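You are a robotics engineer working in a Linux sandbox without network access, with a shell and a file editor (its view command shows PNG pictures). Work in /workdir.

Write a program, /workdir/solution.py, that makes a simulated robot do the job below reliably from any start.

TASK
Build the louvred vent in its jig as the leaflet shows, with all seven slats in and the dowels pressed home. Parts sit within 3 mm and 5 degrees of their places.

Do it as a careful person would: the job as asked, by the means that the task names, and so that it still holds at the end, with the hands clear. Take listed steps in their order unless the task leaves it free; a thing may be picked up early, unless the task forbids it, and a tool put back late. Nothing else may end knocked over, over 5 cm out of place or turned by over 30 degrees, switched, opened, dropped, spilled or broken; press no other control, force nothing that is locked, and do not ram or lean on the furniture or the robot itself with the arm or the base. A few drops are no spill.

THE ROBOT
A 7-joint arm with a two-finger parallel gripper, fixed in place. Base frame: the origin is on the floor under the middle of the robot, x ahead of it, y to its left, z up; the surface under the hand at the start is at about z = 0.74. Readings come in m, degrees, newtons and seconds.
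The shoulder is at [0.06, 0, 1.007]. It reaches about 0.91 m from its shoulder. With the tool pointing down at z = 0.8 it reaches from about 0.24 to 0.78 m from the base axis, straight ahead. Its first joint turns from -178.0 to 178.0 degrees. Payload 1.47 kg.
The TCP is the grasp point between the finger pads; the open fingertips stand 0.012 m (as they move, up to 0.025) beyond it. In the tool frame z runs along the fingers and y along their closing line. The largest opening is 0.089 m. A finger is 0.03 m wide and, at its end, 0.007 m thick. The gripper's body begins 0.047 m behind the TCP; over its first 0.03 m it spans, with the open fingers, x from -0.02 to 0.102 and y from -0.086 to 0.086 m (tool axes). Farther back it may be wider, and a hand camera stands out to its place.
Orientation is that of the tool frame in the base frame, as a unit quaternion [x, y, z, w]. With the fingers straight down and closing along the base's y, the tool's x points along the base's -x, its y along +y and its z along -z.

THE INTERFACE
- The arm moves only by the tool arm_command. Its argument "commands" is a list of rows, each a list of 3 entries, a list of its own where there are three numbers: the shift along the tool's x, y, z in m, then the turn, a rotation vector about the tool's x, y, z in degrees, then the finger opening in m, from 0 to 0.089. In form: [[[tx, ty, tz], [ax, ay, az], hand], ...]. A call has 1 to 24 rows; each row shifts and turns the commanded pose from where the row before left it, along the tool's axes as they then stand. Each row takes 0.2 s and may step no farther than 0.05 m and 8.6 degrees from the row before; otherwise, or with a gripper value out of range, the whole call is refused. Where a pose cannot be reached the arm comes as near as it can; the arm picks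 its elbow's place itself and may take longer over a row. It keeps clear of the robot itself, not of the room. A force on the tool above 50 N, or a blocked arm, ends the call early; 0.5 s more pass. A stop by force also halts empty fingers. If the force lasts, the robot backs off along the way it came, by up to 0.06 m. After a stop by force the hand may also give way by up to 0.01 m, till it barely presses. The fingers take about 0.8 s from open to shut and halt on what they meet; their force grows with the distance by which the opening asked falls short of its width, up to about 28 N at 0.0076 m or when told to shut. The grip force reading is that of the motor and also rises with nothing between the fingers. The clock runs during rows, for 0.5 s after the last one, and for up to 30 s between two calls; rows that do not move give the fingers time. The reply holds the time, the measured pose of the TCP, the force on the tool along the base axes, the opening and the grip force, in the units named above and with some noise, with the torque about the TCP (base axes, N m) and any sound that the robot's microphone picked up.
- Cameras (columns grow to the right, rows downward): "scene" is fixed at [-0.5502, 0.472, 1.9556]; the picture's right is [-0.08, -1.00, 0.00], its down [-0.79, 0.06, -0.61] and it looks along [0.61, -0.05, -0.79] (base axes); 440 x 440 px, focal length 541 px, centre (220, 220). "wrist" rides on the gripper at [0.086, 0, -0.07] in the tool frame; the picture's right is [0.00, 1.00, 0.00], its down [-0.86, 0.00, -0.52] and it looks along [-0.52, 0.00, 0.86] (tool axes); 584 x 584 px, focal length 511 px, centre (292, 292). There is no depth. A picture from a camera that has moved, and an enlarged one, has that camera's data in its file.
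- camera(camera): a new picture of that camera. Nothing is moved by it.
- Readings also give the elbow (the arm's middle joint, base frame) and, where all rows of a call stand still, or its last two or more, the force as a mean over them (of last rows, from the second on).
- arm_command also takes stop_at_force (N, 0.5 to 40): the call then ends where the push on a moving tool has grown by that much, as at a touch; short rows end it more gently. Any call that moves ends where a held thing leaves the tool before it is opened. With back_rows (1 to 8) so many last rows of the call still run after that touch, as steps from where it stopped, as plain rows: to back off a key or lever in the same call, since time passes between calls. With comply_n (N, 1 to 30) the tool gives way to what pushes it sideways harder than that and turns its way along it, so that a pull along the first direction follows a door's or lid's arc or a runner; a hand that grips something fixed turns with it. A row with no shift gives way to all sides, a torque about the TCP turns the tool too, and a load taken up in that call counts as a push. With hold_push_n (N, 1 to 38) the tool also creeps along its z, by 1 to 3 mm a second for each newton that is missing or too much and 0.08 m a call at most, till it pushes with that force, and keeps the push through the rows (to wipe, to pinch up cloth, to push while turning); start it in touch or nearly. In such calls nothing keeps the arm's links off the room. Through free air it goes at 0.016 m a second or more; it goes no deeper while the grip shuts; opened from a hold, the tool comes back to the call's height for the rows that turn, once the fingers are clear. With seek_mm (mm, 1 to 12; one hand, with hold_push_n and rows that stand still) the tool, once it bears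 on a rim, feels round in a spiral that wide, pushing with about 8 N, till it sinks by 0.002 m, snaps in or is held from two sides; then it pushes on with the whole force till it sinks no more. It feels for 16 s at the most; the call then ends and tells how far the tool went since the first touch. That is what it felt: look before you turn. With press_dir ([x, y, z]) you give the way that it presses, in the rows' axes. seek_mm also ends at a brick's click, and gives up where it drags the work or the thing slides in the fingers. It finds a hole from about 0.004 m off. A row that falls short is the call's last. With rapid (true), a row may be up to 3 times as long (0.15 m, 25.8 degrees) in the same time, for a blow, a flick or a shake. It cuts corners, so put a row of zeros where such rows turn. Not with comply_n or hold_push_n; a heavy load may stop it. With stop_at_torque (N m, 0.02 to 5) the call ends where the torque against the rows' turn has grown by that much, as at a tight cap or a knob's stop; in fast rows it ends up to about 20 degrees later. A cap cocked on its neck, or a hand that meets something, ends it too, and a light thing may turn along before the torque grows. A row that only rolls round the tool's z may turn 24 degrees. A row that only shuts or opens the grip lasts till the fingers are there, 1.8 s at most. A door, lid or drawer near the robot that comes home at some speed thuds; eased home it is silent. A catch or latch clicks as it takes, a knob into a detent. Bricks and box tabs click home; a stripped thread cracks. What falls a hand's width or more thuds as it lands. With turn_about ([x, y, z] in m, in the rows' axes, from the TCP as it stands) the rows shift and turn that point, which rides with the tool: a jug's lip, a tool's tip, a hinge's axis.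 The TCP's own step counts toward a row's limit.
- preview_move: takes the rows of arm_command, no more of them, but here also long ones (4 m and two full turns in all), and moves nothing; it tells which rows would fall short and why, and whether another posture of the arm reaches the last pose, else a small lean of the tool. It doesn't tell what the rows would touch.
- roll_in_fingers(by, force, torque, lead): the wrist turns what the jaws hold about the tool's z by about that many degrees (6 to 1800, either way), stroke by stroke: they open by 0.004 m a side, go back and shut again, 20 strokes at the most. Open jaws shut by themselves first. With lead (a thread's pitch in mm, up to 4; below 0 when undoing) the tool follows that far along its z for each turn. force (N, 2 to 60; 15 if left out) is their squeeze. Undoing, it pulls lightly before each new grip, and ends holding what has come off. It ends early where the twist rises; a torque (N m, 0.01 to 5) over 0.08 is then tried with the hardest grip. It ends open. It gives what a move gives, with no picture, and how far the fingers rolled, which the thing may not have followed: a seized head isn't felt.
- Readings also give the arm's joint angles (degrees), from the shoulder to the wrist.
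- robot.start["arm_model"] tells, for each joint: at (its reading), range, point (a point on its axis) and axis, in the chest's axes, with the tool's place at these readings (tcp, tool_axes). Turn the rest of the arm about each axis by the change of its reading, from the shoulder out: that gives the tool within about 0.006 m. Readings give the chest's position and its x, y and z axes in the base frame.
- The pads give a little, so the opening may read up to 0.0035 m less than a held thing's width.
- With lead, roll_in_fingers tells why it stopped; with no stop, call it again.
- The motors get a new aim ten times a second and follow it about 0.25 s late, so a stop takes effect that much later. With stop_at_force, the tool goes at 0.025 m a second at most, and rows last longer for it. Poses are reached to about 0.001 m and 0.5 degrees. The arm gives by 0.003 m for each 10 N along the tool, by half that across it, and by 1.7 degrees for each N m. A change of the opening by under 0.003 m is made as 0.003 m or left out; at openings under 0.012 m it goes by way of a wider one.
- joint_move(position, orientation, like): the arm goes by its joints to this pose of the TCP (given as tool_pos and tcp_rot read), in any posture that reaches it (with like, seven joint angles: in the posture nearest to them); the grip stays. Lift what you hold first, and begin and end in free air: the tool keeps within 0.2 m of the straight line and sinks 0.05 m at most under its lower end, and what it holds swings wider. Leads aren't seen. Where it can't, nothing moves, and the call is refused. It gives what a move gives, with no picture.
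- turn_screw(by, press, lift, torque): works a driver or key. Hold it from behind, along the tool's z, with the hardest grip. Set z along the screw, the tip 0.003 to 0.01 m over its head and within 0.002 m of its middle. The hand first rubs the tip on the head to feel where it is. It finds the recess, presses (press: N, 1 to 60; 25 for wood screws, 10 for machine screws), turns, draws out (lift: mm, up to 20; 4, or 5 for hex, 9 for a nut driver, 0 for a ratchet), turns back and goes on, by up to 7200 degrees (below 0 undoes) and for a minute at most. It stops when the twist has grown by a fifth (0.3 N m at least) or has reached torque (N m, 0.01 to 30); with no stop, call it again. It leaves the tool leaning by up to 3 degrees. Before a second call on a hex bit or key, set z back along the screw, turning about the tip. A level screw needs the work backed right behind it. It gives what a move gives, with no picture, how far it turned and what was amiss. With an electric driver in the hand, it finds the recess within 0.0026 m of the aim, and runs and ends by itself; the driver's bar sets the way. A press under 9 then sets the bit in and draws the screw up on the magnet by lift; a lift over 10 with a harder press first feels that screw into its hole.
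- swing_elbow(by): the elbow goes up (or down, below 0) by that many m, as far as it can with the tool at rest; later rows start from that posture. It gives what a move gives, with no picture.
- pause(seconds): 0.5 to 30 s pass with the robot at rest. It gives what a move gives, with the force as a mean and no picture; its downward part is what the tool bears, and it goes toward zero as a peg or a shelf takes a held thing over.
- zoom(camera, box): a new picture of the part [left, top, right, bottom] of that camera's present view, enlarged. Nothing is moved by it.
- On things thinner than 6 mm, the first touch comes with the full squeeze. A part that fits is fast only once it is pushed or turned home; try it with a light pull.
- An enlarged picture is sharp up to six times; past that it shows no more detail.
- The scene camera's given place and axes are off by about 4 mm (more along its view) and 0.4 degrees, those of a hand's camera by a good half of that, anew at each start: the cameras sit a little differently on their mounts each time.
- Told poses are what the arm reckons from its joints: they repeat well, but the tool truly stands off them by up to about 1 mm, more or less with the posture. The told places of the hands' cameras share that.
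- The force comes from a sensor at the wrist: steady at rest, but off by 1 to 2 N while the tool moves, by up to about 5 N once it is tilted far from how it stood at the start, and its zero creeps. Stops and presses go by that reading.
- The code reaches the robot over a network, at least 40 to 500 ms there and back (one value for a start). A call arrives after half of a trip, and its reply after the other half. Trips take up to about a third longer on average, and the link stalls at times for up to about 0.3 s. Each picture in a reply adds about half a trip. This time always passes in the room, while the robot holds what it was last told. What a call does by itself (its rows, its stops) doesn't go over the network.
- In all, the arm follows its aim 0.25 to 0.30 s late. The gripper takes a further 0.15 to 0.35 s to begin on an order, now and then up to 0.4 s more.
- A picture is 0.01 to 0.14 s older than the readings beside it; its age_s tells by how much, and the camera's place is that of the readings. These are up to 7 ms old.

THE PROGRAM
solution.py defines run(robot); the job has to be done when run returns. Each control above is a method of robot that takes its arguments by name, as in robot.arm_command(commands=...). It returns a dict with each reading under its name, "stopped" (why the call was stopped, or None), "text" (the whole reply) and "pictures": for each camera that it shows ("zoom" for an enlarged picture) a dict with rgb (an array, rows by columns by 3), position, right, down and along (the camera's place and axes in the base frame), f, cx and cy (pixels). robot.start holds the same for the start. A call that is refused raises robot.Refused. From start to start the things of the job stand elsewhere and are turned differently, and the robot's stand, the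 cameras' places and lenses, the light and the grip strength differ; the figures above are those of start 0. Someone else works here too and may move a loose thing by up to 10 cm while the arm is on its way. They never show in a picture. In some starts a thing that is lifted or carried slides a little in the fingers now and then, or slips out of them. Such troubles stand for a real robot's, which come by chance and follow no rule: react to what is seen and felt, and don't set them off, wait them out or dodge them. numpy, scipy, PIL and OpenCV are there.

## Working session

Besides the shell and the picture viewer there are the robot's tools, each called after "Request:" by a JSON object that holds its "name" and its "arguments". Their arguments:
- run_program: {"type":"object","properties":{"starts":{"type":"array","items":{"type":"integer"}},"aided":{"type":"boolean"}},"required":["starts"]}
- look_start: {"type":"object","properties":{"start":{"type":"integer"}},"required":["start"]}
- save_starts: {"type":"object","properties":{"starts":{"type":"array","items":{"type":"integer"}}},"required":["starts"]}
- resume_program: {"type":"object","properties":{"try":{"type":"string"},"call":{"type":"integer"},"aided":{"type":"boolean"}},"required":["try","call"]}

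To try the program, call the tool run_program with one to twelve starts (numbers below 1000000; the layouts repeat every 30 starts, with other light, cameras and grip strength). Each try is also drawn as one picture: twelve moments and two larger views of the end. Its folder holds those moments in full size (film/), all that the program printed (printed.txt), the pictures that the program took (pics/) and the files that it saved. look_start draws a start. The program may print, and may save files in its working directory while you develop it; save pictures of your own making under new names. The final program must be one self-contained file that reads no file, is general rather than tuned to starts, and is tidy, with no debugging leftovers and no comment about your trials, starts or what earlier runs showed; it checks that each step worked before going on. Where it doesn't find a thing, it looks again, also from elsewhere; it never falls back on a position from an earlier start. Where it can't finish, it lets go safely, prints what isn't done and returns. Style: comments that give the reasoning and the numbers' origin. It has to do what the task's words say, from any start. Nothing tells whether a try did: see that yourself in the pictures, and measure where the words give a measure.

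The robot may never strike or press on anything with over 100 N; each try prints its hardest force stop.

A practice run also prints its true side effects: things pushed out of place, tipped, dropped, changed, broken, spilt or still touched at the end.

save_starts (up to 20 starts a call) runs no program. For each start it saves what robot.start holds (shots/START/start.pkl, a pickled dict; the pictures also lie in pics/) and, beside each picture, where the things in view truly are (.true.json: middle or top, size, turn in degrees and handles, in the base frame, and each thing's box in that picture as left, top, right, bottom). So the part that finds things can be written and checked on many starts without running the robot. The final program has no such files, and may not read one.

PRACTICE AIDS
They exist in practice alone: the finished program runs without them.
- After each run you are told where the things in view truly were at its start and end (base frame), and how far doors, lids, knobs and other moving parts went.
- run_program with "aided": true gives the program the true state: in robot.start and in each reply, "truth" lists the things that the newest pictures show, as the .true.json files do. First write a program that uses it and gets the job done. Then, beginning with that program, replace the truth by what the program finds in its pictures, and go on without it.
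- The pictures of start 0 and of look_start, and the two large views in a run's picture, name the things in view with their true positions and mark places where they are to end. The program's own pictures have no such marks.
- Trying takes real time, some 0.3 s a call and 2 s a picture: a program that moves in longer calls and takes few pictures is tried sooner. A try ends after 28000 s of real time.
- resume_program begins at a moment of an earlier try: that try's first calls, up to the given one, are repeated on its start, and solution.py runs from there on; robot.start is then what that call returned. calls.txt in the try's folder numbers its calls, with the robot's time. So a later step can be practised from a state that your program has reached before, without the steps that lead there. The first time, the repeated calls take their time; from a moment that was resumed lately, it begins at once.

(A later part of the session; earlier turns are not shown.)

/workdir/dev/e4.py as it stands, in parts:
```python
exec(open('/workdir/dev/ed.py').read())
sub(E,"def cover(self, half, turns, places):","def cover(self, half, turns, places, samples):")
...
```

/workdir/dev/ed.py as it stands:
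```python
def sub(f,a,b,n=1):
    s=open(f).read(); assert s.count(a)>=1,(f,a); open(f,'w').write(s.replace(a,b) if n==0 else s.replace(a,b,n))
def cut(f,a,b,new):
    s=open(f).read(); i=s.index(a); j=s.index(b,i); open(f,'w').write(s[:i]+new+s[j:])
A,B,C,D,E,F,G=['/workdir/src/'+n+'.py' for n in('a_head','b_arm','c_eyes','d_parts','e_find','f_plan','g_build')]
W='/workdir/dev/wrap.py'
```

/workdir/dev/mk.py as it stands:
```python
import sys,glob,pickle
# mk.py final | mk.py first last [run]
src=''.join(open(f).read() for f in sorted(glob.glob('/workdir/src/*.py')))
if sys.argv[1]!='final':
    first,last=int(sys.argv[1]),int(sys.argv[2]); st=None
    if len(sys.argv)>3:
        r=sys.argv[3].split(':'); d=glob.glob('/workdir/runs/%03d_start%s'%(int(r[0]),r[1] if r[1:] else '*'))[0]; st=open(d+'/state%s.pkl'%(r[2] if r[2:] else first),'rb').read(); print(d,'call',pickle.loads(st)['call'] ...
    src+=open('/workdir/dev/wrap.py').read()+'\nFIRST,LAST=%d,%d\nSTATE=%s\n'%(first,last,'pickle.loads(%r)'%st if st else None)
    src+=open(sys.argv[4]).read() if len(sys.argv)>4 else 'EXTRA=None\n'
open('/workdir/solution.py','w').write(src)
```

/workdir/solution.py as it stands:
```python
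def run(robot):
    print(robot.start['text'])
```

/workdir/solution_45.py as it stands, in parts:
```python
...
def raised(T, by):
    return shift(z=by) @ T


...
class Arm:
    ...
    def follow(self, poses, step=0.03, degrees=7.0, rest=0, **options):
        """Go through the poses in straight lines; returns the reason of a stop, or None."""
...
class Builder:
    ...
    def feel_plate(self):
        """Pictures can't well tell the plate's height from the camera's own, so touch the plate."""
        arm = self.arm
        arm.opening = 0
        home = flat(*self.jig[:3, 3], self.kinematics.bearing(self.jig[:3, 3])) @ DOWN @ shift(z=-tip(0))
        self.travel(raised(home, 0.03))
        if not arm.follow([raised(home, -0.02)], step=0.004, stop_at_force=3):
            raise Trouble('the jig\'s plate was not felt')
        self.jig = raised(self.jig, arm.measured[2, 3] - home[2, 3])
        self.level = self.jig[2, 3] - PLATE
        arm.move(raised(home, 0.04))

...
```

Request:
{"name": "resume_program", "arguments": {"try": "045_start157", "call": 110}}

```text
start 157: the program ran to its end; ended at 258 s after 0 calls; force stops 0; side effects: louvre end1 is still touched; picture: runs/050_start157/film.png
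truly, at the start (base frame, m): jamb middle [0.424, 0.172, 0.763], turned 179.0 degrees; end rail middle [0.3, -0.299, 0.763], turned -178.0 degrees; cover strip middle [0.402, 0.378, 0.747], turned 169.0 degrees; jamb middle [0.461, 0.271, 0.763], turned -4.0 degrees; end rail middle [0.365, -0.239, 0.763], turned 1.0 degrees; cover strip middle [0.549, 0.486, 0.747], turned -173.0 degrees; slat middle [0.598, -0.271, 0.773], turned -106.0 degrees; slat middle [0.567, -0.264, 0.773], turned -106.0 degrees; slat middle [0.539, -0.252, 0.773], turned -106.0 degrees; slat middle [0.508, -0.245, 0.773], turned -106.0 degrees; slat middle [0.478, -0.238, 0.773], turned -106.0 degrees; slat middle [0.449, -0.226, 0.773], turned -106.0 degrees; slat middle [0.419, -0.219, 0.773], turned -106.0 degrees; dowel middle [0.327, -0.132, 0.745], turned -27.0 degrees; dowel middle [0.345, -0.413, 0.745], turned 148.0 degrees; dowel middle [0.652, -0.43, 0.745], turned 54.0 degrees
truly, at the end (base frame, m): jamb middle [0.451, 0.092, 0.775], turned 180.0 degrees; end rail middle [0.319, -0.023, 0.81], turned 179.0 degrees; cover strip middle [0.402, 0.378, 0.747], turned 169.0 degrees; jamb middle [0.45, -0.073, 0.775], turned -180.0 degrees; end rail middle [0.365, -0.239, 0.763], turned 1.0 degrees; cover strip middle [0.549, 0.486, 0.747], turned -173.0 degrees; slat middle [0.598, -0.271, 0.773], turned -106.0 degrees; slat middle [0.567, -0.264, 0.773], turned -106.0 degrees; slat middle [0.539, -0.252, 0.773], turned -106.0 degrees; slat middle [0.508, -0.245, 0.773], turned -106.0 degrees; slat middle [0.478, -0.238, 0.773], turned -106.0 degrees; slat middle [0.449, -0.226, 0.773], turned -106.0 degrees; slat middle [0.419, -0.219, 0.773], turned -106.0 degrees; dowel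 middle [0.345, -0.413, 0.745], turned 148.0 degrees; slat block middle [0.508, -0.245, 0.752], turned -106.0 degrees; dowel block middle [0.475, -0.385, 0.75], turned -90.0 degrees
time_s: 257.8
tool_pos: [0.3194, -0.0159, 0.8612]
tcp_rot: [0.703, 0.699, 0.094, -0.091]
ft_force: [-0.1, 0.2, -0.9]
mean force: [-0.17, 0.21, -0.77]
torque: [-0.01, -0.01, -0.01]
width: 0.0179
grip_force: 27.5
joint angles: [-25.1, -31.7, 11.5, 163.8, 25.7, 54.2, -121.5]
elbow: [-0.035, 0.056, 1.2831]
joints allow a turn about the tool's z of: [330.0, -120.0]
chest position: [0.0, 0.0001, 1.0069]
chest axes: [[1.0, 0.0, 0.0], [0.0, 1.0, 0.0], [0.0, 0.0, 1.0]]
stops so far: 1, the hardest at 50 N
```

```bash
cd /workdir && grep -n "stop_at_force" src/*.py | cut -c1-170; cat dev/wrap.py | head -70
```

```text
src/b_arm.py:207:            if self.follow([goal], stop_at_force=5):
src/g_build.py:110:                   step=0.005, stop_at_force=6)
src/g_build.py:178:        if not arm.follow([raised(home, -0.02)], step=0.004, stop_at_force=3):
src/g_build.py:324:            touched = arm.follow([over, raised(at, 0.004)], step=0.005, stop_at_force=4) or arm.follow(
src/g_build.py:325:                [raised(at, -0.008)], step=0.001, stop_at_force=3)
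src/g_build.py:333:            blocked = arm.follow([over, at], step=0.005, stop_at_force=5)
src/g_build.py:356:            arm.move(raised(at, 0.022), step=0.005, stop_at_force=15)
src/g_build.py:370:            stopped = arm.follow([between(start, goal, share)], step=0.005, rest=2, stop_at_force=8)
src/g_build.py:372:                arm.follow([start], step=0.005, stop_at_force=8)
src/g_build.py:456:        stopped = arm.follow([T for T in others for _ in range(3)], step=0.002, stop_at_force=seat.push)
src/g_build.py:465:                if not arm.follow([seat.backed(home, short or -1.5 * MM)], step=0.003, rest=2, stop_at_force=seat.push):
src/g_build.py:483:            if arm.follow([T], step=0.004, stop_at_force=force):
src/g_build.py:566:        arm.follow([seat.backed(home, -0.004)], step=0.002, stop_at_force=4)
src/g_build.py:608:            if not (self.holds() and arm.follow([raised(home, -0.012)], step=0.002, stop_at_force=8 if in_slot else 3)):
src/g_build.py:685:        if arm.follow([raised(T, -0.006)], step=0.002, stop_at_force=4):
src/g_build.py:686:            arm.follow([shift(*by) @ raised(arm.aim, -MM)], step=0.005, stop_at_force=12)
src/g_build.py:704:        if not arm.follow([raised(T, 0.03), T], step=0.005, stop_at_force=4):
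src/g_build.py:705:            arm.follow([shift(*inward * 0.09) @ T], step=0.005, stop_at_force=6)
src/g_build.py:816:                    arm.follow([raised(arm.aim, -height - 0.02)], step=0.005, stop_at_force=3)


# ================= dev instrumentation
import pickle,time,traceback,builtins
np.set_printoptions(precision=2,suppress=True,linewidth=200)
LOG=[]; NCALL=[0]; TXT=[]
def print(*a): TXT.append(' '.join(str(x) for x in a))
def P6(T): return np.r_[T[:3,3]*1e3,np.degrees(rotvec(T))].round(2)
def P4(T): return np.r_[T[:3,3]*1e3,heading(T[:3,0])].round(1)
_init=Picture.__init__
def _pinit(self,data,camera):
    _init(self,data,camera); self.n=len(LOG); LOG.append(dict(data=data,fits=[],call=NCALL[0]))
Picture.__init__=_pinit
_fit=fit
def fit(edges,guess,pictures,spread,tint=WOOD,screens=(),camera_spread=None):
    r=_fit(edges,guess,pictures,spread,tint,screens,camera_spread)
    who=sys._getframe(1).f_code.co_name
    if who not in('find_things','jamb_like','find_leaflet','find_slat_block','right_way_round','<listcomp>','fit_closely'):
        print('    fit',who,'pic',pictures[0].n,'d',P6(inv(guess)@r[0]),'share %.2f n %d'%r[1:])
        for p in pictures: LOG[p.n]['fits'].append(dict(who=who,edges=edges.astype(np.float32),guess=guess,T=r[0],spread=spread,tint=tint,screens=screens,err=p.camera.error,gain=p.camera.gain.copy(),mask=np.packbits(np.isnan(p.rgb[...,0]))))
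    return r
import sys
class Spy:
    def __init__(s,r): s.r=r; s.start=r.start; s.Refused=r.Refused
    def __getattr__(s,n):
        def f(**k):
            NCALL[0]+=1; r=getattr(s.r,n)(**k)
            if n=='arm_command' and (len(k)>1 or r['stopped'] or sys._getframe(3).f_code.co_name=='enter'): print('    call',NCALL[0],'t',r['time_s'],'F',r['ft_force'],'M',r['torque'],'w',r['width'],(r['stopped'] or '')[:70])
            if 'short' in r['text'] or 'reach' in r['text'] or 'thud' in r['text'] or (r['stopped'] and 'as much as' not in r['stopped']) or 'sound' in r['text']: print('    TEXT',NCALL[0],r.get('joint angles'),r['text'].split('chest axes:')[-1][50:350].replace('\n',' | '))
            return r
        return f
def _trace(name,after=None):
    f=getattr(Builder,name)
    def g(self,*a,**k):
        r=f(self,*a,**k)
        if after: after(self,r,*a)
        return r
    setattr(Builder,name,g)
_trace('travel',lambda s,r,*a:print('    at',P4(s.arm.aim),'q',s.arm.joints.round().astype(int),'off',P6(inv(s.arm.aim)@s.arm.measured)[:3]))
_sw=Planner.swing
def _swing(s,start,goal,room,hand):
    r=_sw(s,start,goal,room,hand)
    if len(r)>1 or np.abs(r[-1]-goal).max()>12 or np.abs(start-goal).max()>60: print('    SWING',len(r),start.round(),goal.round(),r[-1].round())
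    return r
Planner.swing=_swing
_trace('calibrate',lambda s,r:print('JIG',P4(s.jig),'cam',P6(s.camera.error)))
_trace('take_stock',lambda s,r,*a:print('STOCK',[(t.kind.name,*P4(t.pose).round().astype(int).tolist()) for t in s.loose],None if s.leaflet is None else P4(s.leaflet)))
_trace('pick',lambda s,r,t,g:print('  picked',t.kind.name,'grip',P6(g.tool),'cost',round(g.cost,2),'w',s.arm.reply['width']))
_trace('enter',lambda s,r,seat,lie,drift,aim:print('  entered',r,'aim',aim,'drift',(P6(inv(seat.frame)@drift@seat.frame))[[0,1,2,5]]))
_trace('insert_dowel',lambda s,r,seat,lie:print('  entered True dowel',P6(inv(seat.frame)@s.arm.measured@s.hold)[:3]))
_trace('back_out',lambda s,r:print('  backed out',r))
_sh=Builder.see_hold
def _see_hold(s,pic):
    h=s.hold; pv=shift(*s.grip.pivot); r=_sh(s,pic)
    if s.held.kind is not DOWEL: print('    hold pic',pic.n,r,P6(inv(h@pv)@s.hold@pv)[[0,1,2,4]])
    return r
Builder.see_hold=_see_hold
_gl=Grain.locate
def _loc(s,pic,guess,pivot):
    r=_gl(s,pic,guess,pivot); pv=shift(*pivot); print('    grain %.2f'%r[1],P6(inv(guess@pv)@r[0]@pv)[[0,2,4]]); return r
Grain.locate=_loc
_fc=fit_closely
def fit_closely(edges,guess,picture,spread,tint,screens=(),least=0.4):
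    r=_fc(edges,guess,picture,spread,tint,screens,least); who=sys._getframe(1).f_code.co_name
    if who=='see_part' or r is None: print('    close',who,'pic',picture.n,None if r is None else P6(inv(guess)@r))
    LOG[picture.n]['fits'].append(dict(who=who,edges=edges.astype(np.float32),guess=guess,T=guess if r is None else r,spread=spread,tint=tint,screens=screens,err=picture.camera.error,gain=picture.camera.gain.copy(),mask=np.packbits(np.isnan(picture.rgb[...,0]))))
    return r
_trace('press',lambda s,r,*a:print('  pressed, left %.1f'%(r*1e3)))
_trace('check',lambda s,r,*a:print('  checked, left %.1f'%(r*1e3)))
_err=Seat.error
```

Request:
{"name": "resume_program", "arguments": {"try": "045_start157", "call": 109}}

```text
start 157: the program ran to its end; ended at 257 s after 0 calls; force stops 0; side effects: louvre end1 is still touched; picture: runs/051_start157/film.png
truly, at the start (base frame, m): jamb middle [0.424, 0.172, 0.763], turned 179.0 degrees; end rail middle [0.3, -0.299, 0.763], turned -178.0 degrees; cover strip middle [0.402, 0.378, 0.747], turned 169.0 degrees; jamb middle [0.461, 0.271, 0.763], turned -4.0 degrees; end rail middle [0.365, -0.239, 0.763], turned 1.0 degrees; cover strip middle [0.549, 0.486, 0.747], turned -173.0 degrees; slat middle [0.598, -0.271, 0.773], turned -106.0 degrees; slat middle [0.567, -0.264, 0.773], turned -106.0 degrees; slat middle [0.539, -0.252, 0.773], turned -106.0 degrees; slat middle [0.508, -0.245, 0.773], turned -106.0 degrees; slat middle [0.478, -0.238, 0.773], turned -106.0 degrees; slat middle [0.449, -0.226, 0.773], turned -106.0 degrees; slat middle [0.419, -0.219, 0.773], turned -106.0 degrees; dowel middle [0.327, -0.132, 0.745], turned -27.0 degrees; dowel middle [0.345, -0.413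, 0.745], turned 148.0 degrees; dowel middle [0.652, -0.43, 0.745], turned 54.0 degrees
truly, at the end (base frame, m): jamb middle [0.451, 0.092, 0.775], turned 180.0 degrees; end rail middle [0.319, -0.023, 0.81], turned 179.0 degrees; cover strip middle [0.402, 0.378, 0.747], turned 169.0 degrees; jamb middle [0.45, -0.073, 0.775], turned -180.0 degrees; end rail middle [0.365, -0.239, 0.763], turned 1.0 degrees; cover strip middle [0.549, 0.486, 0.747], turned -173.0 degrees; slat middle [0.598, -0.271, 0.773], turned -106.0 degrees; slat middle [0.567, -0.264, 0.773], turned -106.0 degrees; slat middle [0.539, -0.252, 0.773], turned -106.0 degrees; slat middle [0.508, -0.245, 0.773], turned -106.0 degrees; slat middle [0.478, -0.238, 0.773], turned -106.0 degrees; slat middle [0.449, -0.226, 0.773], turned -106.0 degrees; slat middle [0.419, -0.219, 0.773], turned -106.0 degrees; dowel middle [0.345, -0.413, 0.745], turned 148.0 degrees; slat block middle [0.508, -0.245, 0.752], turned -106.0 degrees; dowel block middle [0.475, -0.385, 0.75], turned -90.0 degrees
time_s: 256.8
tool_pos: [0.3192, -0.0158, 0.861]
tcp_rot: [0.703, 0.699, 0.094, -0.092]
ft_force: [-0.2, 0.2, -0.8]
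torque: [-0.02, -0.04, -0.02]
width: 0.0179
grip_force: 28.1
joint angles: [-25.0, -31.7, 11.5, 163.8, 25.7, 54.2, -121.5]
elbow: [-0.035, 0.056, 1.2829]
joints allow a turn about the tool's z of: [330.0, -120.0]
chest position: [0.0, 0.0001, 1.0069]
chest axes: [[1.0, 0.0, 0.0], [0.0, 1.0, 0.0], [0.0, 0.0, 1.0]]
stops so far: 1, the hardest at 50 N
stopped in row 1: the force on the tool changed by as much as was asked; the commanded pose now lies on the row's line, as far along as the tool got
```

```bash
cd /workdir && python - <<'E'
exec(open('dev/ed.py').read())
sub(G,'''        """Pictures can't well tell the plate's height from the camera's own, so touch the plate."""''','''        """Pictures can't well tell the plate's height from the camera's own, so touch it: slowly, as it is hard."""''')
sub(G,'''if not arm.follow([raised(home, -0.02)], step=0.004, stop_at_force=3):''','''if not arm.follow([raised(home, -0.02)], step=0.002, stop_at_force=3):''')
sub(B,'''if self.follow([goal], stop_at_force=5):''','''if self.follow([goal], stop_at_force=8):''')
E
python dev/mk.py final && diff solution.py solution_45.py; awk 'length>120' solution.py | wc -l; python -c "import ast;ast.parse(open('solution.py').read())"
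```

```text
350c350
<             if self.follow([goal], stop_at_force=8):
---
>             if self.follow([goal], stop_at_force=5):
1522c1522
<         """Pictures can't well tell the plate's height from the camera's own, so touch it: slowly, as it is hard."""
---
>         """Pictures can't well tell the plate's height from the camera's own, so touch the plate."""
1527c1527
<         if not arm.follow([raised(home, -0.02)], step=0.002, stop_at_force=3):
---
>         if not arm.follow([raised(home, -0.02)], step=0.004, stop_at_force=3):
0
```

Request:
{"name": "run_program", "arguments": {"starts": [165,166,167,168,169,180,181,182,183,184,185,186]}}

```text
start 165: the program ran to its end; ended at 1409 s after 758 calls; force stops 0; side effects: none; picture: runs/052_start165/film.png
truly, at the start (base frame, m): jamb middle [0.479, 0.43, 0.763], turned 8.0 degrees; end rail middle [0.403, -0.203, 0.763], turned -179.0 degrees; cover strip middle [0.5, 0.585, 0.747], turned 1.0 degrees; jamb middle [0.476, 0.529, 0.763], turned 177.0 degrees; end rail middle [0.392, 0.019, 0.763], turned 18.0 degrees; cover strip middle [0.558, 0.695, 0.747], turned 174.0 degrees; slat middle [0.647, 0.067, 0.773], turned -81.0 degrees; slat middle [0.617, 0.06, 0.773], turned -81.0 degrees; slat middle [0.586, 0.059, 0.773], turned -81.0 degrees; slat middle [0.556, 0.052, 0.773], turned -81.0 degrees; slat middle [0.525, 0.045, 0.773], turned -81.0 degrees; slat middle [0.494, 0.044, 0.773], turned -81.0 degrees; slat middle [0.464, 0.037, 0.773], turned -81.0 degrees; dowel middle [0.332, 0.128, 0.745], turned -136.0 degrees; dowel middle [0.737, 0.003, 0.745], turned 136.0 degrees; dowel middle [0.741, -0.101, 0.745], turned 107.0 degrees
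truly, at the end (base frame, m): jamb middle [0.5, 0.342, 0.775], turned 180.0 degrees; end rail middle [0.631, 0.259, 0.775], turned -180.0 degrees; cover strip middle [0.5, 0.346, 0.805], turned 0.0 degrees; jamb middle [0.501, 0.177, 0.775], turned -180.0 degrees; end rail middle [0.369, 0.259, 0.775], turned 0.0 degrees; cover strip middle [0.501, 0.174, 0.805], turned -180.0 degrees; slat middle [0.593, 0.26, 0.777], turned 90.0 degrees; slat middle [0.562, 0.26, 0.777], turned 90.0 degrees; slat middle [0.531, 0.26, 0.777], turned 90.0 degrees; slat middle [0.5, 0.26, 0.777], turned 90.0 degrees; slat middle [0.469, 0.26, 0.777], turned 90.0 degrees; slat middle [0.438, 0.26, 0.777], turned 90.0 degrees; slat middle [0.407, 0.26, 0.777], turned 90.0 degrees; dowel middle [0.395, 0.346, 0.797], turned 177.0 degrees; dowel middle [0.605, 0.345, 0.797], turned -151.0 degrees; dowel middle [0.396, 0.174, 0.797], turned -26.0 degrees
Trouble: the left jamb does not go in.
Trouble: the slat 7 does not go in.
Trouble: the part slipped out of the fingers.
The vent is built.

start 166: the program ran to its end; ended at 1097 s after 578 calls; force stops 0; side effects: none; picture: runs/052_start166/film.png
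truly, at the start (base frame, m): jamb middle [0.406, 0.569, 0.763], turned 133.0 degrees; end rail middle [0.348, 0.135, 0.763], turned -141.0 degrees; cover strip middle [0.076, 0.686, 0.747], turned 36.0 degrees; jamb middle [0.105, 0.545, 0.763], turned -132.0 degrees; end rail middle [0.419, 0.146, 0.763], turned 46.0 degrees; cover strip middle [0.172, 0.514, 0.747], turned 50.0 degrees; slat middle [0.566, 0.361, 0.773], turned -44.0 degrees; slat middle [0.546, 0.338, 0.773], turned -44.0 degrees; slat middle [0.522, 0.318, 0.773], turned -44.0 degrees; slat middle [0.501, 0.294, 0.773], turned -44.0 degrees; slat middle [0.481, 0.271, 0.773], turned -44.0 degrees; slat middle [0.457, 0.251, 0.773], turned -44.0 degrees; slat middle [0.437, 0.228, 0.773], turned -44.0 degrees; dowel middle [0.494, 0.005, 0.745], turned -68.0 degrees; dowel middle [0.789, 0.371, 0.745], turned 118.0 degrees; dowel middle [0.694, 0.281, 0.745], turned -145.0 degrees
truly, at the end (base frame, m): jamb middle [0.253, 0.454, 0.775], turned -135.0 degrees; end rail middle [0.219, 0.303, 0.775], turned -135.0 degrees; cover strip middle [0.372, 0.335, 0.805], turned -135.0 degrees; jamb middle [0.37, 0.338, 0.775], turned -135.0 degrees; end rail middle [0.404, 0.488, 0.775], turned 45.0 degrees; cover strip middle [0.251, 0.457, 0.805], turned 45.0 degrees; slat middle [0.377, 0.461, 0.777], turned 135.0 degrees; slat middle [0.355, 0.439, 0.777], turned 135.0 degrees; slat middle [0.333, 0.418, 0.777], turned 135.0 degrees; slat middle [0.311, 0.396, 0.777], turned 135.0 degrees; slat middle [0.29, 0.374, 0.777], turned 135.0 degrees; slat middle [0.268, 0.352, 0.777], turned 135.0 degrees; slat middle [0.246, 0.33, 0.777], turned 135.0 degrees; dowel middle [0.325, 0.531, 0.797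], turned 41.0 degrees; dowel middle [0.446, 0.41, 0.797], turned -133.0 degrees; dowel middle [0.176, 0.382, 0.797], turned -142.0 degrees
The vent is built.

start 167: the program ran to its end; ended at 1169 s after 603 calls; force stops 0; side effects: none; picture: runs/052_start167/film.png
truly, at the start (base frame, m): jamb middle [0.427, 0.349, 0.763], turned 176.0 degrees; end rail middle [0.296, -0.094, 0.763], turned 1.0 degrees; cover strip middle [0.535, 0.489, 0.747], turned -176.0 degrees; jamb middle [0.423, 0.415, 0.763], turned 179.0 degrees; end rail middle [0.351, -0.048, 0.763], turned -3.0 degrees; cover strip middle [0.566, 0.608, 0.747], turned -159.0 degrees; slat middle [0.595, -0.09, 0.773], turned -90.0 degrees; slat middle [0.564, -0.092, 0.773], turned -90.0 degrees; slat middle [0.533, -0.088, 0.773], turned -90.0 degrees; slat middle [0.502, -0.09, 0.773], turned -90.0 degrees; slat middle [0.471, -0.092, 0.773], turned -90.0 degrees; slat middle [0.44, -0.088, 0.773], turned -90.0 degrees; slat middle [0.409, -0.09, 0.773], turned -90.0 degrees
truly, at the end (base frame, m): jamb middle [0.45, 0.242, 0.775], turned 180.0 degrees; end rail middle [0.319, 0.159, 0.775], turned 180.0 degrees; cover strip middle [0.45, 0.245, 0.805], turned 180.0 degrees; jamb middle [0.45, 0.077, 0.775], turned 180.0 degrees; end rail middle [0.581, 0.159, 0.775], turned 0.0 degrees; cover strip middle [0.45, 0.074, 0.805], turned 0.0 degrees; slat middle [0.543, 0.16, 0.777], turned 90.0 degrees; slat middle [0.512, 0.159, 0.777], turned 90.0 degrees; slat middle [0.481, 0.159, 0.777], turned 90.0 degrees; slat middle [0.45, 0.159, 0.777], turned 90.0 degrees; slat middle [0.419, 0.159, 0.777], turned 90.0 degrees; slat middle [0.388, 0.16,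 0.777], turned 90.0 degrees; slat middle [0.357, 0.16, 0.777], turned 90.0 degrees; dowel middle [0.555, 0.245, 0.797], turned 176.0 degrees; dowel middle [0.345, 0.246, 0.797], turned -174.0 degrees; dowel middle [0.345, 0.074, 0.797], turned -178.0 degrees
The vent is built.

start 168: the program ran to its end; ended at 1013 s after 542 calls; force stops 0; side effects: none; picture: runs/052_start168/film.png
truly, at the start (base frame, m): jamb middle [0.201, 0.46, 0.763], turned -126.0 degrees; end rail middle [0.415, 0.076, 0.763], turned 36.0 degrees; cover strip middle [0.117, 0.59, 0.747], turned 46.0 degrees; jamb middle [0.198, 0.575, 0.763], turned -131.0 degrees; end rail middle [0.454, 0.167, 0.763], turned 28.0 degrees; cover strip middle [0.069, 0.635, 0.747], turned 40.0 degrees; slat middle [0.628, 0.348, 0.773], turned -42.0 degrees; slat middle [0.609, 0.324, 0.773], turned -42.0 degrees; slat middle [0.585, 0.303, 0.773], turned -42.0 degrees; slat middle [0.566, 0.279, 0.773], turned -42.0 degrees; slat middle [0.546, 0.255, 0.773], turned -42.0 degrees; slat middle [0.523, 0.235, 0.773], turned -42.0 degrees; slat middle [0.503, 0.211, 0.773], turned -42.0 degrees; dowel middle [0.619, 0.148, 0.745], turned 17.0 degrees; dowel middle [0.759, 0.305, 0.745], turned 136.0 degrees; dowel middle [0.562, 0.091, 0.745], turned -84.0 degrees
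truly, at the end (base frame, m): jamb middle [0.288, 0.419, 0.775], turned -135.0 degrees; end rail middle [0.254, 0.268, 0.775], turned 45.0 degrees; cover strip middle [0.286, 0.422, 0.805], turned 45.0 degrees; jamb middle [0.405, 0.303, 0.775], turned -135.0 degrees; end rail middle [0.44, 0.453, 0.775], turned 45.0 degrees; cover strip middle [0.408, 0.301, 0.805], turned 45.0 degrees; slat middle [0.413, 0.426, 0.777], turned 135.0 degrees; slat middle [0.391, 0.404, 0.777], turned 135.0 degrees; slat middle [0.369, 0.382, 0.777], turned 135.0 degrees; slat middle [0.347, 0.361, 0.777], turned 135.0 degrees; slat middle [0.325, 0.339, 0.777], turned 135.0 degrees; slat middle [0.303, 0.317, 0.777], turned 135.0 degrees; slat middle [0.281, 0.295, 0.777], turned 135.0 degrees; dowel middle [0.36, 0.496, 0.797], turned -125.0 degrees; dowel middle [0.333, 0.226, 0.797], turned 38.0 degrees; dowel middle [0.482, 0.375, 0.797], turned 15.0 degrees
The vent is built.

start 169: the program ran to its end; ended at 1386 s after 669 calls; force stops 0; side effects: none; picture: runs/052_start169/film.png
truly, at the start (base frame, m): jamb middle [0.187, 0.573, 0.763], turned -124.0 degrees; end rail middle [0.453, 0.109, 0.763], turned -141.0 degrees; cover strip middle [0.059, 0.673, 0.747], turned 44.0 degrees; jamb middle [0.125, 0.657, 0.763], turned 44.0 degrees; end rail middle [0.4, 0.236, 0.763], turned 43.0 degrees; cover strip middle [0.062, 0.799, 0.747], turned 38.0 degrees; slat middle [0.595, 0.393, 0.773], turned -41.0 degrees; slat middle [0.576, 0.369, 0.773], turned -41.0 degrees; slat middle [0.553, 0.348, 0.773], turned -41.0 degrees; slat middle [0.534, 0.324, 0.773], turned -41.0 degrees; slat middle [0.515, 0.299, 0.773], turned -41.0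 degrees; slat middle [0.491, 0.278, 0.773], turned -41.0 degrees; slat middle [0.472, 0.254, 0.773], turned -41.0 degrees; dowel middle [0.327, 0.241, 0.745], turned 97.0 degrees; dowel middle [0.512, 0.115, 0.745], turned 75.0 degrees; dowel middle [0.673, 0.518, 0.745], turned 19.0 degrees
truly, at the end (base frame, m): jamb middle [0.253, 0.525, 0.775], turned -135.0 degrees; end rail middle [0.219, 0.374, 0.775], turned -135.0 degrees; cover strip middle [0.059, 0.673, 0.747], turned 44.0 degrees; jamb middle [0.369, 0.408, 0.775], turned -135.0 degrees; end rail middle [0.404, 0.559, 0.775], turned 45.0 degrees; cover strip middle [0.062, 0.799, 0.747], turned 38.0 degrees; slat middle [0.376, 0.533, 0.777], turned 135.0 degrees; slat middle [0.355, 0.51, 0.777], turned 135.0 degrees; slat middle [0.333, 0.488, 0.777], turned 135.0 degrees; slat middle [0.31, 0.467, 0.777], turned 135.0 degrees; slat middle [0.288, 0.445, 0.777], turned 135.0 degrees; slat middle [0.267, 0.422, 0.777], turned 135.0 degrees; slat middle [0.245, 0.4, 0.777], turned 135.0 degrees; dowel middle [0.176, 0.453, 0.797], turned 47.0 degrees
Trouble: the fingers did not close on the dowel.
Trouble: no grip takes the dowel from where it lies.
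Trouble: no grip takes the dowel from where it lies.
Trouble: no grip takes the dowel from where it lies.
Trouble: no grip takes the dowel from where it lies.
Trouble: no grip takes the dowel from where it lies.
Trouble: no grip takes the dowel from where it lies.
Trouble: no grip takes the dowel from where it lies.
Trouble: no grip takes the dowel from where it lies.
Trouble: no grip takes the dowel from where it lies.
Not done: far right dowel, left strip, right strip.

start 180: the program ran to its end; ended at 1205 s after 565 calls; force stops 0; side effects: none; picture: runs/052_start180/film.png
truly, at the start (base frame, m): jamb middle [0.227, 0.441, 0.763], turned -137.0 degrees; end rail middle [0.417, 0.106, 0.763], turned 55.0 degrees; cover strip middle [0.097, 0.594, 0.747], turned -137.0 degrees; jamb middle [0.265, 0.621, 0.763], turned 56.0 degrees; end rail middle [0.543, -0.032, 0.763], turned 167.0 degrees; cover strip middle [0.113, 0.751, 0.747], turned 45.0 degrees; slat middle [0.626, 0.286, 0.773], turned -45.0 degrees; slat middle [0.605, 0.263, 0.773], turned -45.0 degrees; slat middle [0.58, 0.244, 0.773], turned -45.0 degrees; slat middle [0.56, 0.221, 0.773], turned -45.0 degrees; slat middle [0.539, 0.197, 0.773], turned -45.0 degrees; slat middle [0.515, 0.178, 0.773], turned -45.0 degrees; slat middle [0.494, 0.155, 0.773], turned -45.0 degrees; dowel middle [0.357, 0.192, 0.745], turned 132.0 degrees; dowel middle [0.696, 0.191, 0.745], turned -138.0 degrees; dowel middle [0.744, 0.023, 0.745], turned 51.0 degrees
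truly, at the end (base frame, m): jamb middle [0.288, 0.419, 0.775], turned -135.0 degrees; end rail middle [0.254, 0.268, 0.775], turned 45.0 degrees; cover strip middle [0.286, 0.421, 0.805], turned -135.0 degrees; end rail middle [0.439, 0.453, 0.775], turned -135.0 degrees; cover strip middle [0.407, 0.3, 0.805], turned -135.0 degrees; slat middle [0.412, 0.426, 0.777], turned 135.0 degrees; slat middle [0.391, 0.404, 0.777], turned 135.0 degrees; slat middle [0.368, 0.382, 0.777], turned 135.0 degrees; slat middle [0.347, 0.36, 0.777], turned 135.0 degrees; slat middle [0.325, 0.338, 0.777], turned 135.0 degrees; slat middle [0.303, 0.317, 0.777], turned 135.0 degrees; slat middle [0.281, 0.294, 0.777], turned 135.0 degrees; dowel middle [0.333, 0.226, 0.797], turned -137.0 degrees; dowel middle [0.212, 0.347, 0.797], turned 40.0 degrees; dowel middle [0.36, 0.496, 0.797], turned -139.0 degrees; dowel middle [0.481, 0.374, 0.797], turned -139.0 degrees
The vent is built.

start 181: the program ran to its end; ended at 1153 s after 600 calls; force stops 0; side effects: none; picture: runs/052_start181/film.png
truly, at the start (base frame, m): jamb middle [0.18, 0.566, 0.763], turned -137.0 degrees; end rail middle [0.36, 0.195, 0.763], turned -120.0 degrees; cover strip middle [0.15, 0.747, 0.747], turned 51.0 degrees; jamb middle [0.128, 0.605, 0.763], turned -131.0 degrees; end rail middle [0.414, 0.216, 0.763], turned 46.0 degrees; cover strip middle [-0.053, 0.763, 0.747], turned -169.0 degrees; slat middle [0.598, 0.36, 0.773], turned -55.0 degrees; slat middle [0.574, 0.341, 0.773], turned -55.0 degrees; slat middle [0.546, 0.326, 0.773], turned -55.0 degrees; slat middle [0.522, 0.307, 0.773], turned -55.0 degrees; slat middle [0.497, 0.287, 0.773], turned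 -55.0 degrees; slat middle [0.47, 0.273, 0.773], turned -55.0 degrees; slat middle [0.446, 0.253, 0.773], turned -55.0 degrees; dowel middle [0.651, 0.157, 0.745], turned -13.0 degrees; dowel middle [0.503, 0.134, 0.745], turned -84.0 degrees; dowel middle [0.446, 0.412, 0.745], turned -2.0 degrees
truly, at the end (base frame, m): jamb middle [0.253, 0.524, 0.775], turned -135.0 degrees; end rail middle [0.218, 0.374, 0.775], turned -135.0 degrees; cover strip middle [0.25, 0.527, 0.805], turned 45.0 degrees; jamb middle [0.37, 0.409, 0.775], turned -135.0 degrees; end rail middle [0.404, 0.559, 0.775], turned 45.0 degrees; cover strip middle [0.372, 0.407, 0.805], turned -135.0 degrees; slat middle [0.377, 0.532, 0.777], turned 135.0 degrees; slat middle [0.355, 0.51, 0.777], turned 135.0 degrees; slat middle [0.333, 0.488, 0.777], turned 135.0 degrees; slat middle [0.311, 0.466, 0.777], turned 135.0 degrees; slat middle [0.289, 0.444, 0.777], turned 135.0 degrees; slat middle [0.267, 0.423, 0.777], turned 135.0 degrees; slat middle [0.245, 0.401, 0.777], turned 135.0 degrees; dowel middle [0.446, 0.481, 0.797], turned 39.0 degrees; dowel middle [0.298, 0.332, 0.797], turned -138.0 degrees; dowel middle [0.176, 0.453, 0.797], turned 43.0 degrees
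The vent is built.

start 182: the program ran to its end; ended at 1453 s after 697 calls; force stops 0; side effects: none; picture: runs/052_start182/film.png
truly, at the start (base frame, m): jamb middle [0.411, 0.221, 0.763], turned 172.0 degrees; end rail middle [0.283, -0.209, 0.763], turned -172.0 degrees; cover strip middle [0.41, 0.365, 0.747], turned 9.0 degrees; jamb middle [0.486, 0.516, 0.763], turned -175.0 degrees; end rail middle [0.339, -0.163, 0.763], turned 7.0 degrees; cover strip middle [0.44, 0.447, 0.747], turned 2.0 degrees; slat middle [0.585, -0.178, 0.773], turned -87.0 degrees; slat middle [0.554, -0.181, 0.773], turned -87.0 degrees; slat middle [0.523, -0.179, 0.773], turned -87.0 degrees; slat middle [0.492, -0.182, 0.773], turned -87.0 degrees; slat middle [0.461, -0.186, 0.773], turned -87.0 degrees; slat middle [0.43, -0.183, 0.773], turned -87.0 degrees; slat middle [0.399, -0.187, 0.773], turned -87.0 degrees; dowel middle [0.71, -0.211, 0.745], turned -133.0 degrees; dowel middle [0.372, -0.345, 0.745], turned -161.0 degrees; slat block middle [0.492, -0.182, 0.752], turned -87.0 degrees
truly, at the end (base frame, m): jamb middle [0.451, 0.142, 0.775], turned 180.0 degrees; end rail middle [0.319, 0.059, 0.775], turned 180.0 degrees; cover strip middle [0.451, 0.145, 0.805], turned 0.0 degrees; jamb middle [0.45, -0.023, 0.775], turned 180.0 degrees; end rail middle [0.581, 0.059, 0.775], turned 0.0 degrees; cover strip middle [0.451, -0.027, 0.805], turned 0.0 degrees; slat middle [0.543, 0.059, 0.777], turned 90.0 degrees; slat middle [0.512, 0.059, 0.777], turned 90.0 degrees; slat middle [0.481, 0.06, 0.777], turned 90.0 degrees; slat middle [0.45, 0.06, 0.777], turned 90.0 degrees; slat middle [0.419, 0.059, 0.777], turned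 90.0 degrees; slat middle [0.388, 0.059, 0.777], turned 90.0 degrees; slat middle [0.357, 0.059, 0.777], turned 90.0 degrees; dowel middle [0.346, -0.026, 0.797], turned -141.0 degrees; dowel middle [0.556, -0.026, 0.797], turned 150.0 degrees; dowel middle [0.346, 0.146, 0.797], turned 2.0 degrees
Trouble: the part slipped out of the fingers.
Trouble: the part slipped out of the fingers.
The vent is built.

start 183: the program ran to its end; ended at 1206 s after 598 calls; force stops 0; side effects: none; picture: runs/052_start183/film.png
truly, at the start (base frame, m): jamb middle [0.239, 0.486, 0.763], turned 38.0 degrees; end rail middle [0.405, 0.096, 0.763], turned -4.0 degrees; cover strip middle [0.176, 0.629, 0.747], turned 43.0 degrees; jamb middle [0.203, 0.553, 0.763], turned -131.0 degrees; end rail middle [0.54, 0.001, 0.763], turned 29.0 degrees; cover strip middle [0.029, 0.729, 0.747], turned 178.0 degrees; slat middle [0.632, 0.269, 0.773], turned -51.0 degrees; slat middle [0.609, 0.248, 0.773], turned -51.0 degrees; slat middle [0.583, 0.231, 0.773], turned -51.0 degrees; slat middle [0.56, 0.21, 0.773], turned -51.0 degrees; slat middle [0.537, 0.189, 0.773], turned -51.0 degrees; slat middle [0.511, 0.172, 0.773], turned -51.0 degrees; slat middle [0.488, 0.151, 0.773], turned -51.0 degrees; dowel middle [0.421, 0.248, 0.745], turned 157.0 degrees; dowel middle [0.669, 0.335, 0.745], turned 175.0 degrees; dowel middle [0.662, 0.022, 0.745], turned -172.0 degrees
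truly, at the end (base frame, m): jamb middle [0.289, 0.419, 0.775], turned -135.0 degrees; end rail middle [0.254, 0.268, 0.775], turned 45.0 degrees; cover strip middle [0.286, 0.422, 0.805], turned 45.0 degrees; jamb middle [0.405, 0.303, 0.775], turned -135.0 degrees; end rail middle [0.44, 0.453, 0.775], turned 45.0 degrees; cover strip middle [0.408, 0.3, 0.805], turned 45.0 degrees; slat middle [0.413, 0.426, 0.777], turned 135.0 degrees; slat middle [0.391, 0.405, 0.777], turned 135.0 degrees; slat middle [0.369, 0.383, 0.777], turned 135.0 degrees; slat middle [0.347, 0.36, 0.777], turned 135.0 degrees; slat middle [0.325, 0.339, 0.777], turned 135.0 degrees; slat middle [0.303, 0.317, 0.777], turned 135.0 degrees; slat middle [0.281, 0.295, 0.777], turned 135.0 degrees; dowel middle [0.482, 0.375, 0.797], turned 38.0 degrees; dowel middle [0.333, 0.226, 0.797], turned -139.0 degrees; dowel middle [0.36, 0.496, 0.797], turned -131.0 degrees
The vent is built.

start 184: the program ran to its end; ended at 1114 s after 574 calls; force stops 0; side effects: none; picture: runs/052_start184/film.png
truly, at the start (base frame, m): jamb middle [0.217, 0.429, 0.763], turned -138.0 degrees; end rail middle [0.413, 0.074, 0.763], turned 44.0 degrees; cover strip middle [0.099, 0.558, 0.747], turned 46.0 degrees; jamb middle [0.214, 0.517, 0.763], turned -128.0 degrees; end rail middle [0.503, 0.043, 0.763], turned 43.0 degrees; cover strip middle [0.189, 0.741, 0.747], turned 47.0 degrees; slat middle [0.608, 0.277, 0.773], turned -37.0 degrees; slat middle [0.591, 0.251, 0.773], turned -37.0 degrees; slat middle [0.569, 0.229, 0.773], turned -37.0 degrees; slat middle [0.552, 0.203, 0.773], turned -37.0 degrees; slat middle [0.535, 0.177, 0.773], turned -37.0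 degrees; slat middle [0.513, 0.155, 0.773], turned -37.0 degrees; slat middle [0.496, 0.129, 0.773], turned -37.0 degrees; dowel middle [0.698, 0.405, 0.745], turned -32.0 degrees; dowel middle [0.698, 0.324, 0.745], turned 92.0 degrees; dowel middle [0.395, 0.155, 0.745], turned 80.0 degrees
truly, at the end (base frame, m): jamb middle [0.288, 0.419, 0.775], turned -135.0 degrees; end rail middle [0.254, 0.268, 0.775], turned 45.0 degrees; cover strip middle [0.286, 0.422, 0.805], turned 45.0 degrees; jamb middle [0.405, 0.303, 0.775], turned -135.0 degrees; end rail middle [0.44, 0.453, 0.775], turned 45.0 degrees; cover strip middle [0.407, 0.301, 0.805], turned -135.0 degrees; slat middle [0.412, 0.427, 0.777], turned 135.0 degrees; slat middle [0.391, 0.404, 0.777], turned 135.0 degrees; slat middle [0.369, 0.383, 0.777], turned 135.0 degrees; slat middle [0.347, 0.36, 0.777], turned 135.0 degrees; slat middle [0.325, 0.339, 0.777], turned 135.0 degrees; slat middle [0.303, 0.317, 0.777], turned 135.0 degrees; slat middle [0.281, 0.295, 0.777], turned 135.0 degrees; dowel middle [0.482, 0.375, 0.797], turned -137.0 degrees; dowel middle [0.333, 0.226, 0.797], turned 44.0 degrees; dowel middle [0.36, 0.496, 0.797], turned 41.0 degrees
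Trouble: the left jamb is not where it was.
Trouble: the slat is not where it was.
The vent is built.

start 185: the program ran to its end; ended at 1113 s after 588 calls; force stops 0; side effects: none; picture: runs/052_start185/film.png
truly, at the start (base frame, m): jamb middle [0.112, 0.541, 0.763], turned -131.0 degrees; end rail middle [0.38, 0.104, 0.763], turned -142.0 degrees; cover strip middle [0.03, 0.631, 0.747], turned 45.0 degrees; jamb middle [0.069, 0.59, 0.763], turned -137.0 degrees; end rail middle [0.421, 0.166, 0.763], turned 52.0 degrees; cover strip middle [-0.012, 0.705, 0.747], turned 55.0 degrees; slat middle [0.607, 0.358, 0.773], turned -65.0 degrees; slat middle [0.579, 0.343, 0.773], turned -65.0 degrees; slat middle [0.55, 0.333, 0.773], turned -65.0 degrees; slat middle [0.523, 0.318, 0.773], turned -65.0 degrees; slat middle [0.496, 0.303, 0.773], turned -65.0 degrees; slat middle [0.466, 0.293, 0.773], turned -65.0 degrees; slat middle [0.439, 0.278, 0.773], turned -65.0 degrees; dowel middle [0.529, 0.036, 0.745], turned 99.0 degrees; dowel middle [0.62, 0.122, 0.745], turned -63.0 degrees; dowel middle [0.352, 0.25, 0.745], turned -19.0 degrees
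truly, at the end (base frame, m): jamb middle [0.218, 0.49, 0.775], turned -135.0 degrees; end rail middle [0.184, 0.338, 0.775], turned -135.0 degrees; cover strip middle [0.215, 0.492, 0.805], turned 45.0 degrees; jamb middle [0.334, 0.373, 0.775], turned -135.0 degrees; end rail middle [0.368, 0.524, 0.775], turned 45.0 degrees; cover strip middle [0.336, 0.37, 0.805], turned 45.0 degrees; slat middle [0.341, 0.497, 0.777], turned 135.0 degrees; slat middle [0.319, 0.475, 0.777], turned 135.0 degrees; slat middle [0.297, 0.453, 0.777], turned 135.0 degrees; slat middle [0.276, 0.431, 0.777], turned 135.0 degrees; slat middle [0.254, 0.409, 0.777], turned 135.0 degrees; slat middle [0.232, 0.387, 0.777], turned 135.0 degrees; slat middle [0.21, 0.365, 0.777], turned 135.0 degrees; dowel middle [0.262, 0.296, 0.797], turned 43.0 degrees; dowel middle [0.41, 0.444, 0.797], turned 36.0 degrees; dowel middle [0.29, 0.566, 0.797], turned 47.0 degrees
The vent is built.

start 186: the program ran to its end; ended at 1142 s after 555 calls; force stops 0; side effects: none; picture: runs/052_start186/film.png
truly, at the start (base frame, m): jamb middle [0.18, 0.504, 0.763], turned 43.0 degrees; end rail middle [0.322, 0.127, 0.763], turned 43.0 degrees; cover strip middle [0.081, 0.626, 0.747], turned 46.0 degrees; jamb middle [0.173, 0.616, 0.763], turned -144.0 degrees; end rail middle [0.594, -0.031, 0.763], turned 129.0 degrees; cover strip middle [0.006, 0.665, 0.747], turned -133.0 degrees; slat middle [0.601, 0.331, 0.773], turned -52.0 degrees; slat middle [0.578, 0.311, 0.773], turned -52.0 degrees; slat middle [0.551, 0.295, 0.773], turned -52.0 degrees; slat middle [0.528, 0.274, 0.773], turned -52.0 degrees; slat middle [0.504, 0.253, 0.773], turned -52.0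 degrees; slat middle [0.478, 0.237, 0.773], turned -52.0 degrees; slat middle [0.454, 0.217, 0.773], turned -52.0 degrees; dowel middle [0.522, 0.129, 0.745], turned -5.0 degrees; dowel middle [0.718, 0.21, 0.745], turned -132.0 degrees; dowel middle [0.364, 0.219, 0.745], turned 100.0 degrees
truly, at the end (base frame, m): jamb middle [0.253, 0.454, 0.775], turned -135.0 degrees; end rail middle [0.219, 0.303, 0.775], turned 45.0 degrees; cover strip middle [0.251, 0.457, 0.805], turned 45.0 degrees; jamb middle [0.37, 0.338, 0.775], turned -135.0 degrees; end rail middle [0.404, 0.488, 0.775], turned -135.0 degrees; cover strip middle [0.372, 0.336, 0.805], turned -135.0 degrees; slat middle [0.377, 0.462, 0.777], turned 135.0 degrees; slat middle [0.355, 0.44, 0.777], turned 135.0 degrees; slat middle [0.334, 0.418, 0.777], turned 135.0 degrees; slat middle [0.312, 0.396, 0.777], turned 135.0 degrees; slat middle [0.29, 0.374, 0.777], turned 135.0 degrees; slat middle [0.268, 0.352, 0.777], turned 135.0 degrees; slat middle [0.246, 0.33, 0.777], turned 135.0 degrees; dowel middle [0.325, 0.531, 0.797], turned 42.0 degrees; dowel middle [0.298, 0.261, 0.797], turned -136.0 degrees; dowel middle [0.177, 0.383, 0.797], turned 49.0 degrees
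The vent is built.
```

View /workdir/runs/052_start169/film.png

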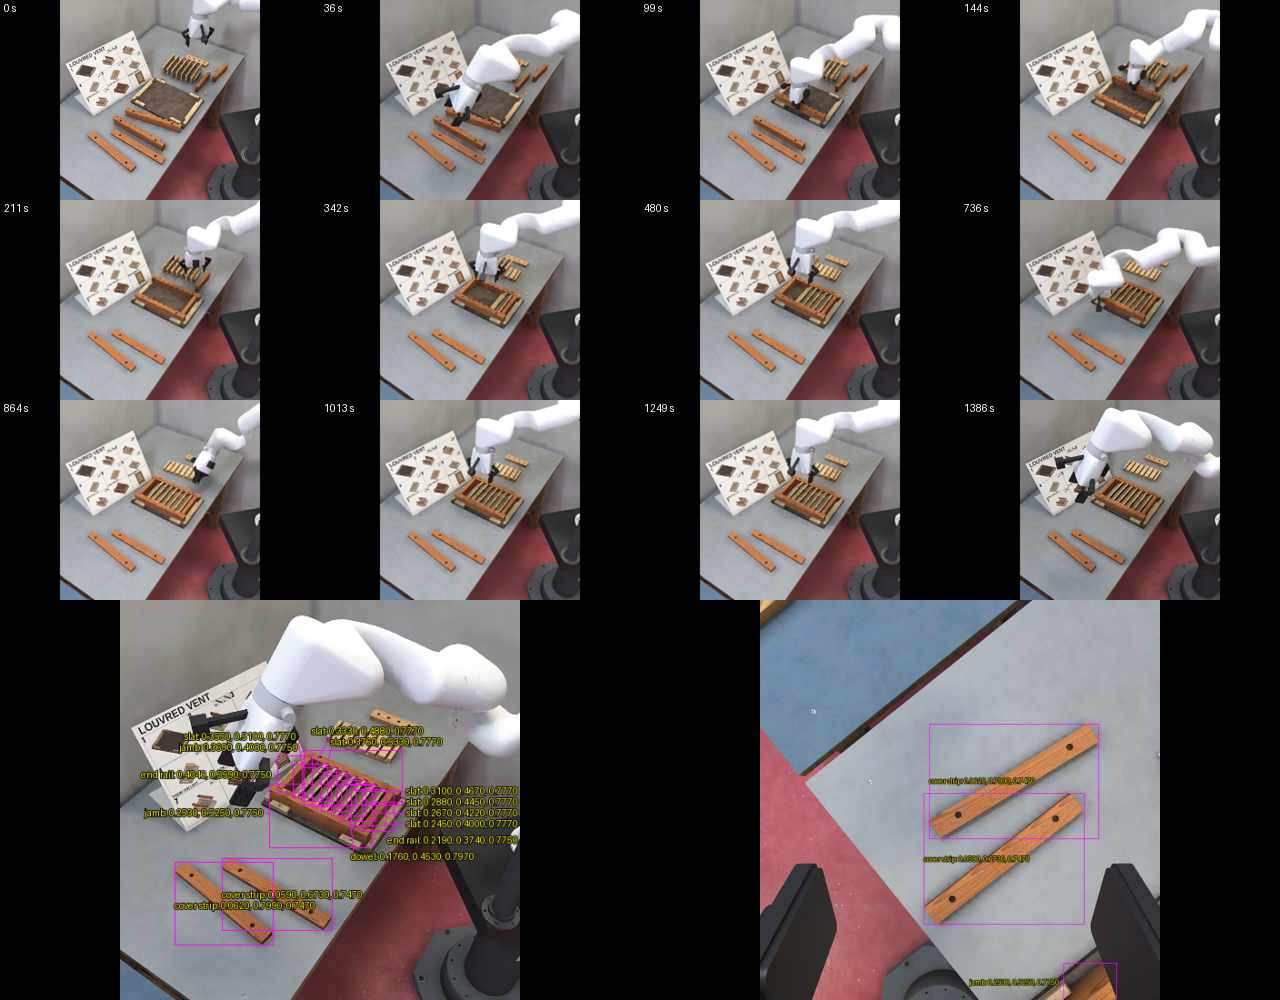

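```bash
cd /workdir && cp solution.py solution_52.py && rm -rf src_bak52 && cp -r src src_bak52 && sed -n 470,580p runs/052_start169/calls.txt | tr '\n' ';'; echo; ls runs/052_start169/pics/*_wrist.png | tail -110 | sed 's/.*\///;s/_wrist.png//' | tr '\n' ' '
```

```text
470 967.3 s arm_command;471 969.0 s joint_move;472 969.2 s camera;473 973.5 s arm_command;474 973.7 s camera;475 976.6 s arm_command;476 976.7 s camera;477 980.0 s arm_command;478 980.2 s camera;479 983.2 s arm_command;480 983.4 s camera;481 986.9 s arm_command;482 988.1 s joint_move;483 988.3 s camera;484 992.0 s arm_command;485 992.1 s camera;486 995.6 s arm_command;487 995.8 s camera;488 999.6 s arm_command;489 999.8 s camera;490 1006.0 s arm_command;491 1008.5 s arm_command;492 1013.5 s arm_command;493 1014.4 s arm_command;494 1015.6 s joint_move;495 1015.8 s camera;496 1020.1 s arm_command;497 1020.3 s camera;498 1023.3 s arm_command;499 1023.5 s camera;500 1026.8 s arm_command;501 1027.0 s camera;502 1030.4 s arm_command;503 1030.6 s camera;504 1034.0 s arm_command;505 1034.2 s camera;506 1037.7 s arm_command;507 1037.9 s camera;508 1041.3 s arm_command;509 1042.7 s joint_move;510 1042.9 s camera;511 1046.4 s arm_command;512 1046.5 s camera;513 1052.9 s arm_command;514 1055.4 s arm_command;515 1060.8 s arm_command;516 1062.2 s joint_move;517 1062.4 s camera;518 1066.8 s arm_command;519 1066.9 s camera;520 1070.0 s arm_command;521 1070.2 s camera;522 1073.4 s arm_command;523 1073.6 s camera;524 1077.5 s arm_command;525 1077.7 s camera;526 1081.1 s arm_command;527 1082.4 s joint_move;528 1082.6 s camera;529 1086.2 s arm_command;530 1086.4 s camera;531 1089.8 s arm_command;532 1090.0 s camera;533 1094.1 s arm_command;534 1094.2 s camera;535 1100.6 s arm_command;536 1103.2 s arm_command;537 1108.3 s arm_command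;538 1109.6 s joint_move;539 1109.8 s camera;540 1114.2 s arm_command;541 1114.3 s camera;542 1117.4 s arm_command;543 1117.6 s camera;544 1120.8 s arm_command;545 1121.0 s camera;546 1124.7 s arm_command;547 1124.8 s camera;548 1128.3 s arm_command;549 1129.5 s joint_move;550 1129.7 s camera;551 1133.2 s arm_command;552 1133.3 s camera;553 1136.8 s arm_command;554 1137.0 s camera;555 1140.6 s arm_command;556 1140.8 s camera;557 1146.5 s arm_command;558 1149.1 s arm_command;559 1154.2 s arm_command;560 1155.5 s joint_move;561 1155.7 s camera;562 1160.1 s arm_command;563 1160.2 s camera;564 1163.3 s arm_command;565 1163.5 s camera;566 1166.8 s arm_command;567 1166.9 s camera;568 1170.0 s arm_command;569 1170.1 s camera;570 1173.6 s arm_command;571 1174.9 s joint_move;572 1175.0 s camera;573 1178.7 s arm_command;574 1178.9 s camera;575 1182.3 s arm_command;576 1182.5 s camera;577 1186.4 s arm_command;578 1186.5 s camera;579 1193.0 s arm_command;580 1195.5 s arm_command;
203 205 213 218 224 226 237 242 249 251 259 265 270 272 280 285 291 296 308 350 355 373 383 432 434 453 465 509 511 525 527 529 531 533 536 538 540 542 549 551 553 555 557 559 561 564 566 571 573 576 578 580 583 585 587 589 594 596 598 600 603 606 608 610 612 617 619 621 623 625 628 630 632 635 640 642 644 646 648 651 653 655 658 664 666 668 670 672 675 677 679 681 686 688 690 692 694 696 700 702 704 708 710 712 714 716 719 721 723 725 
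```

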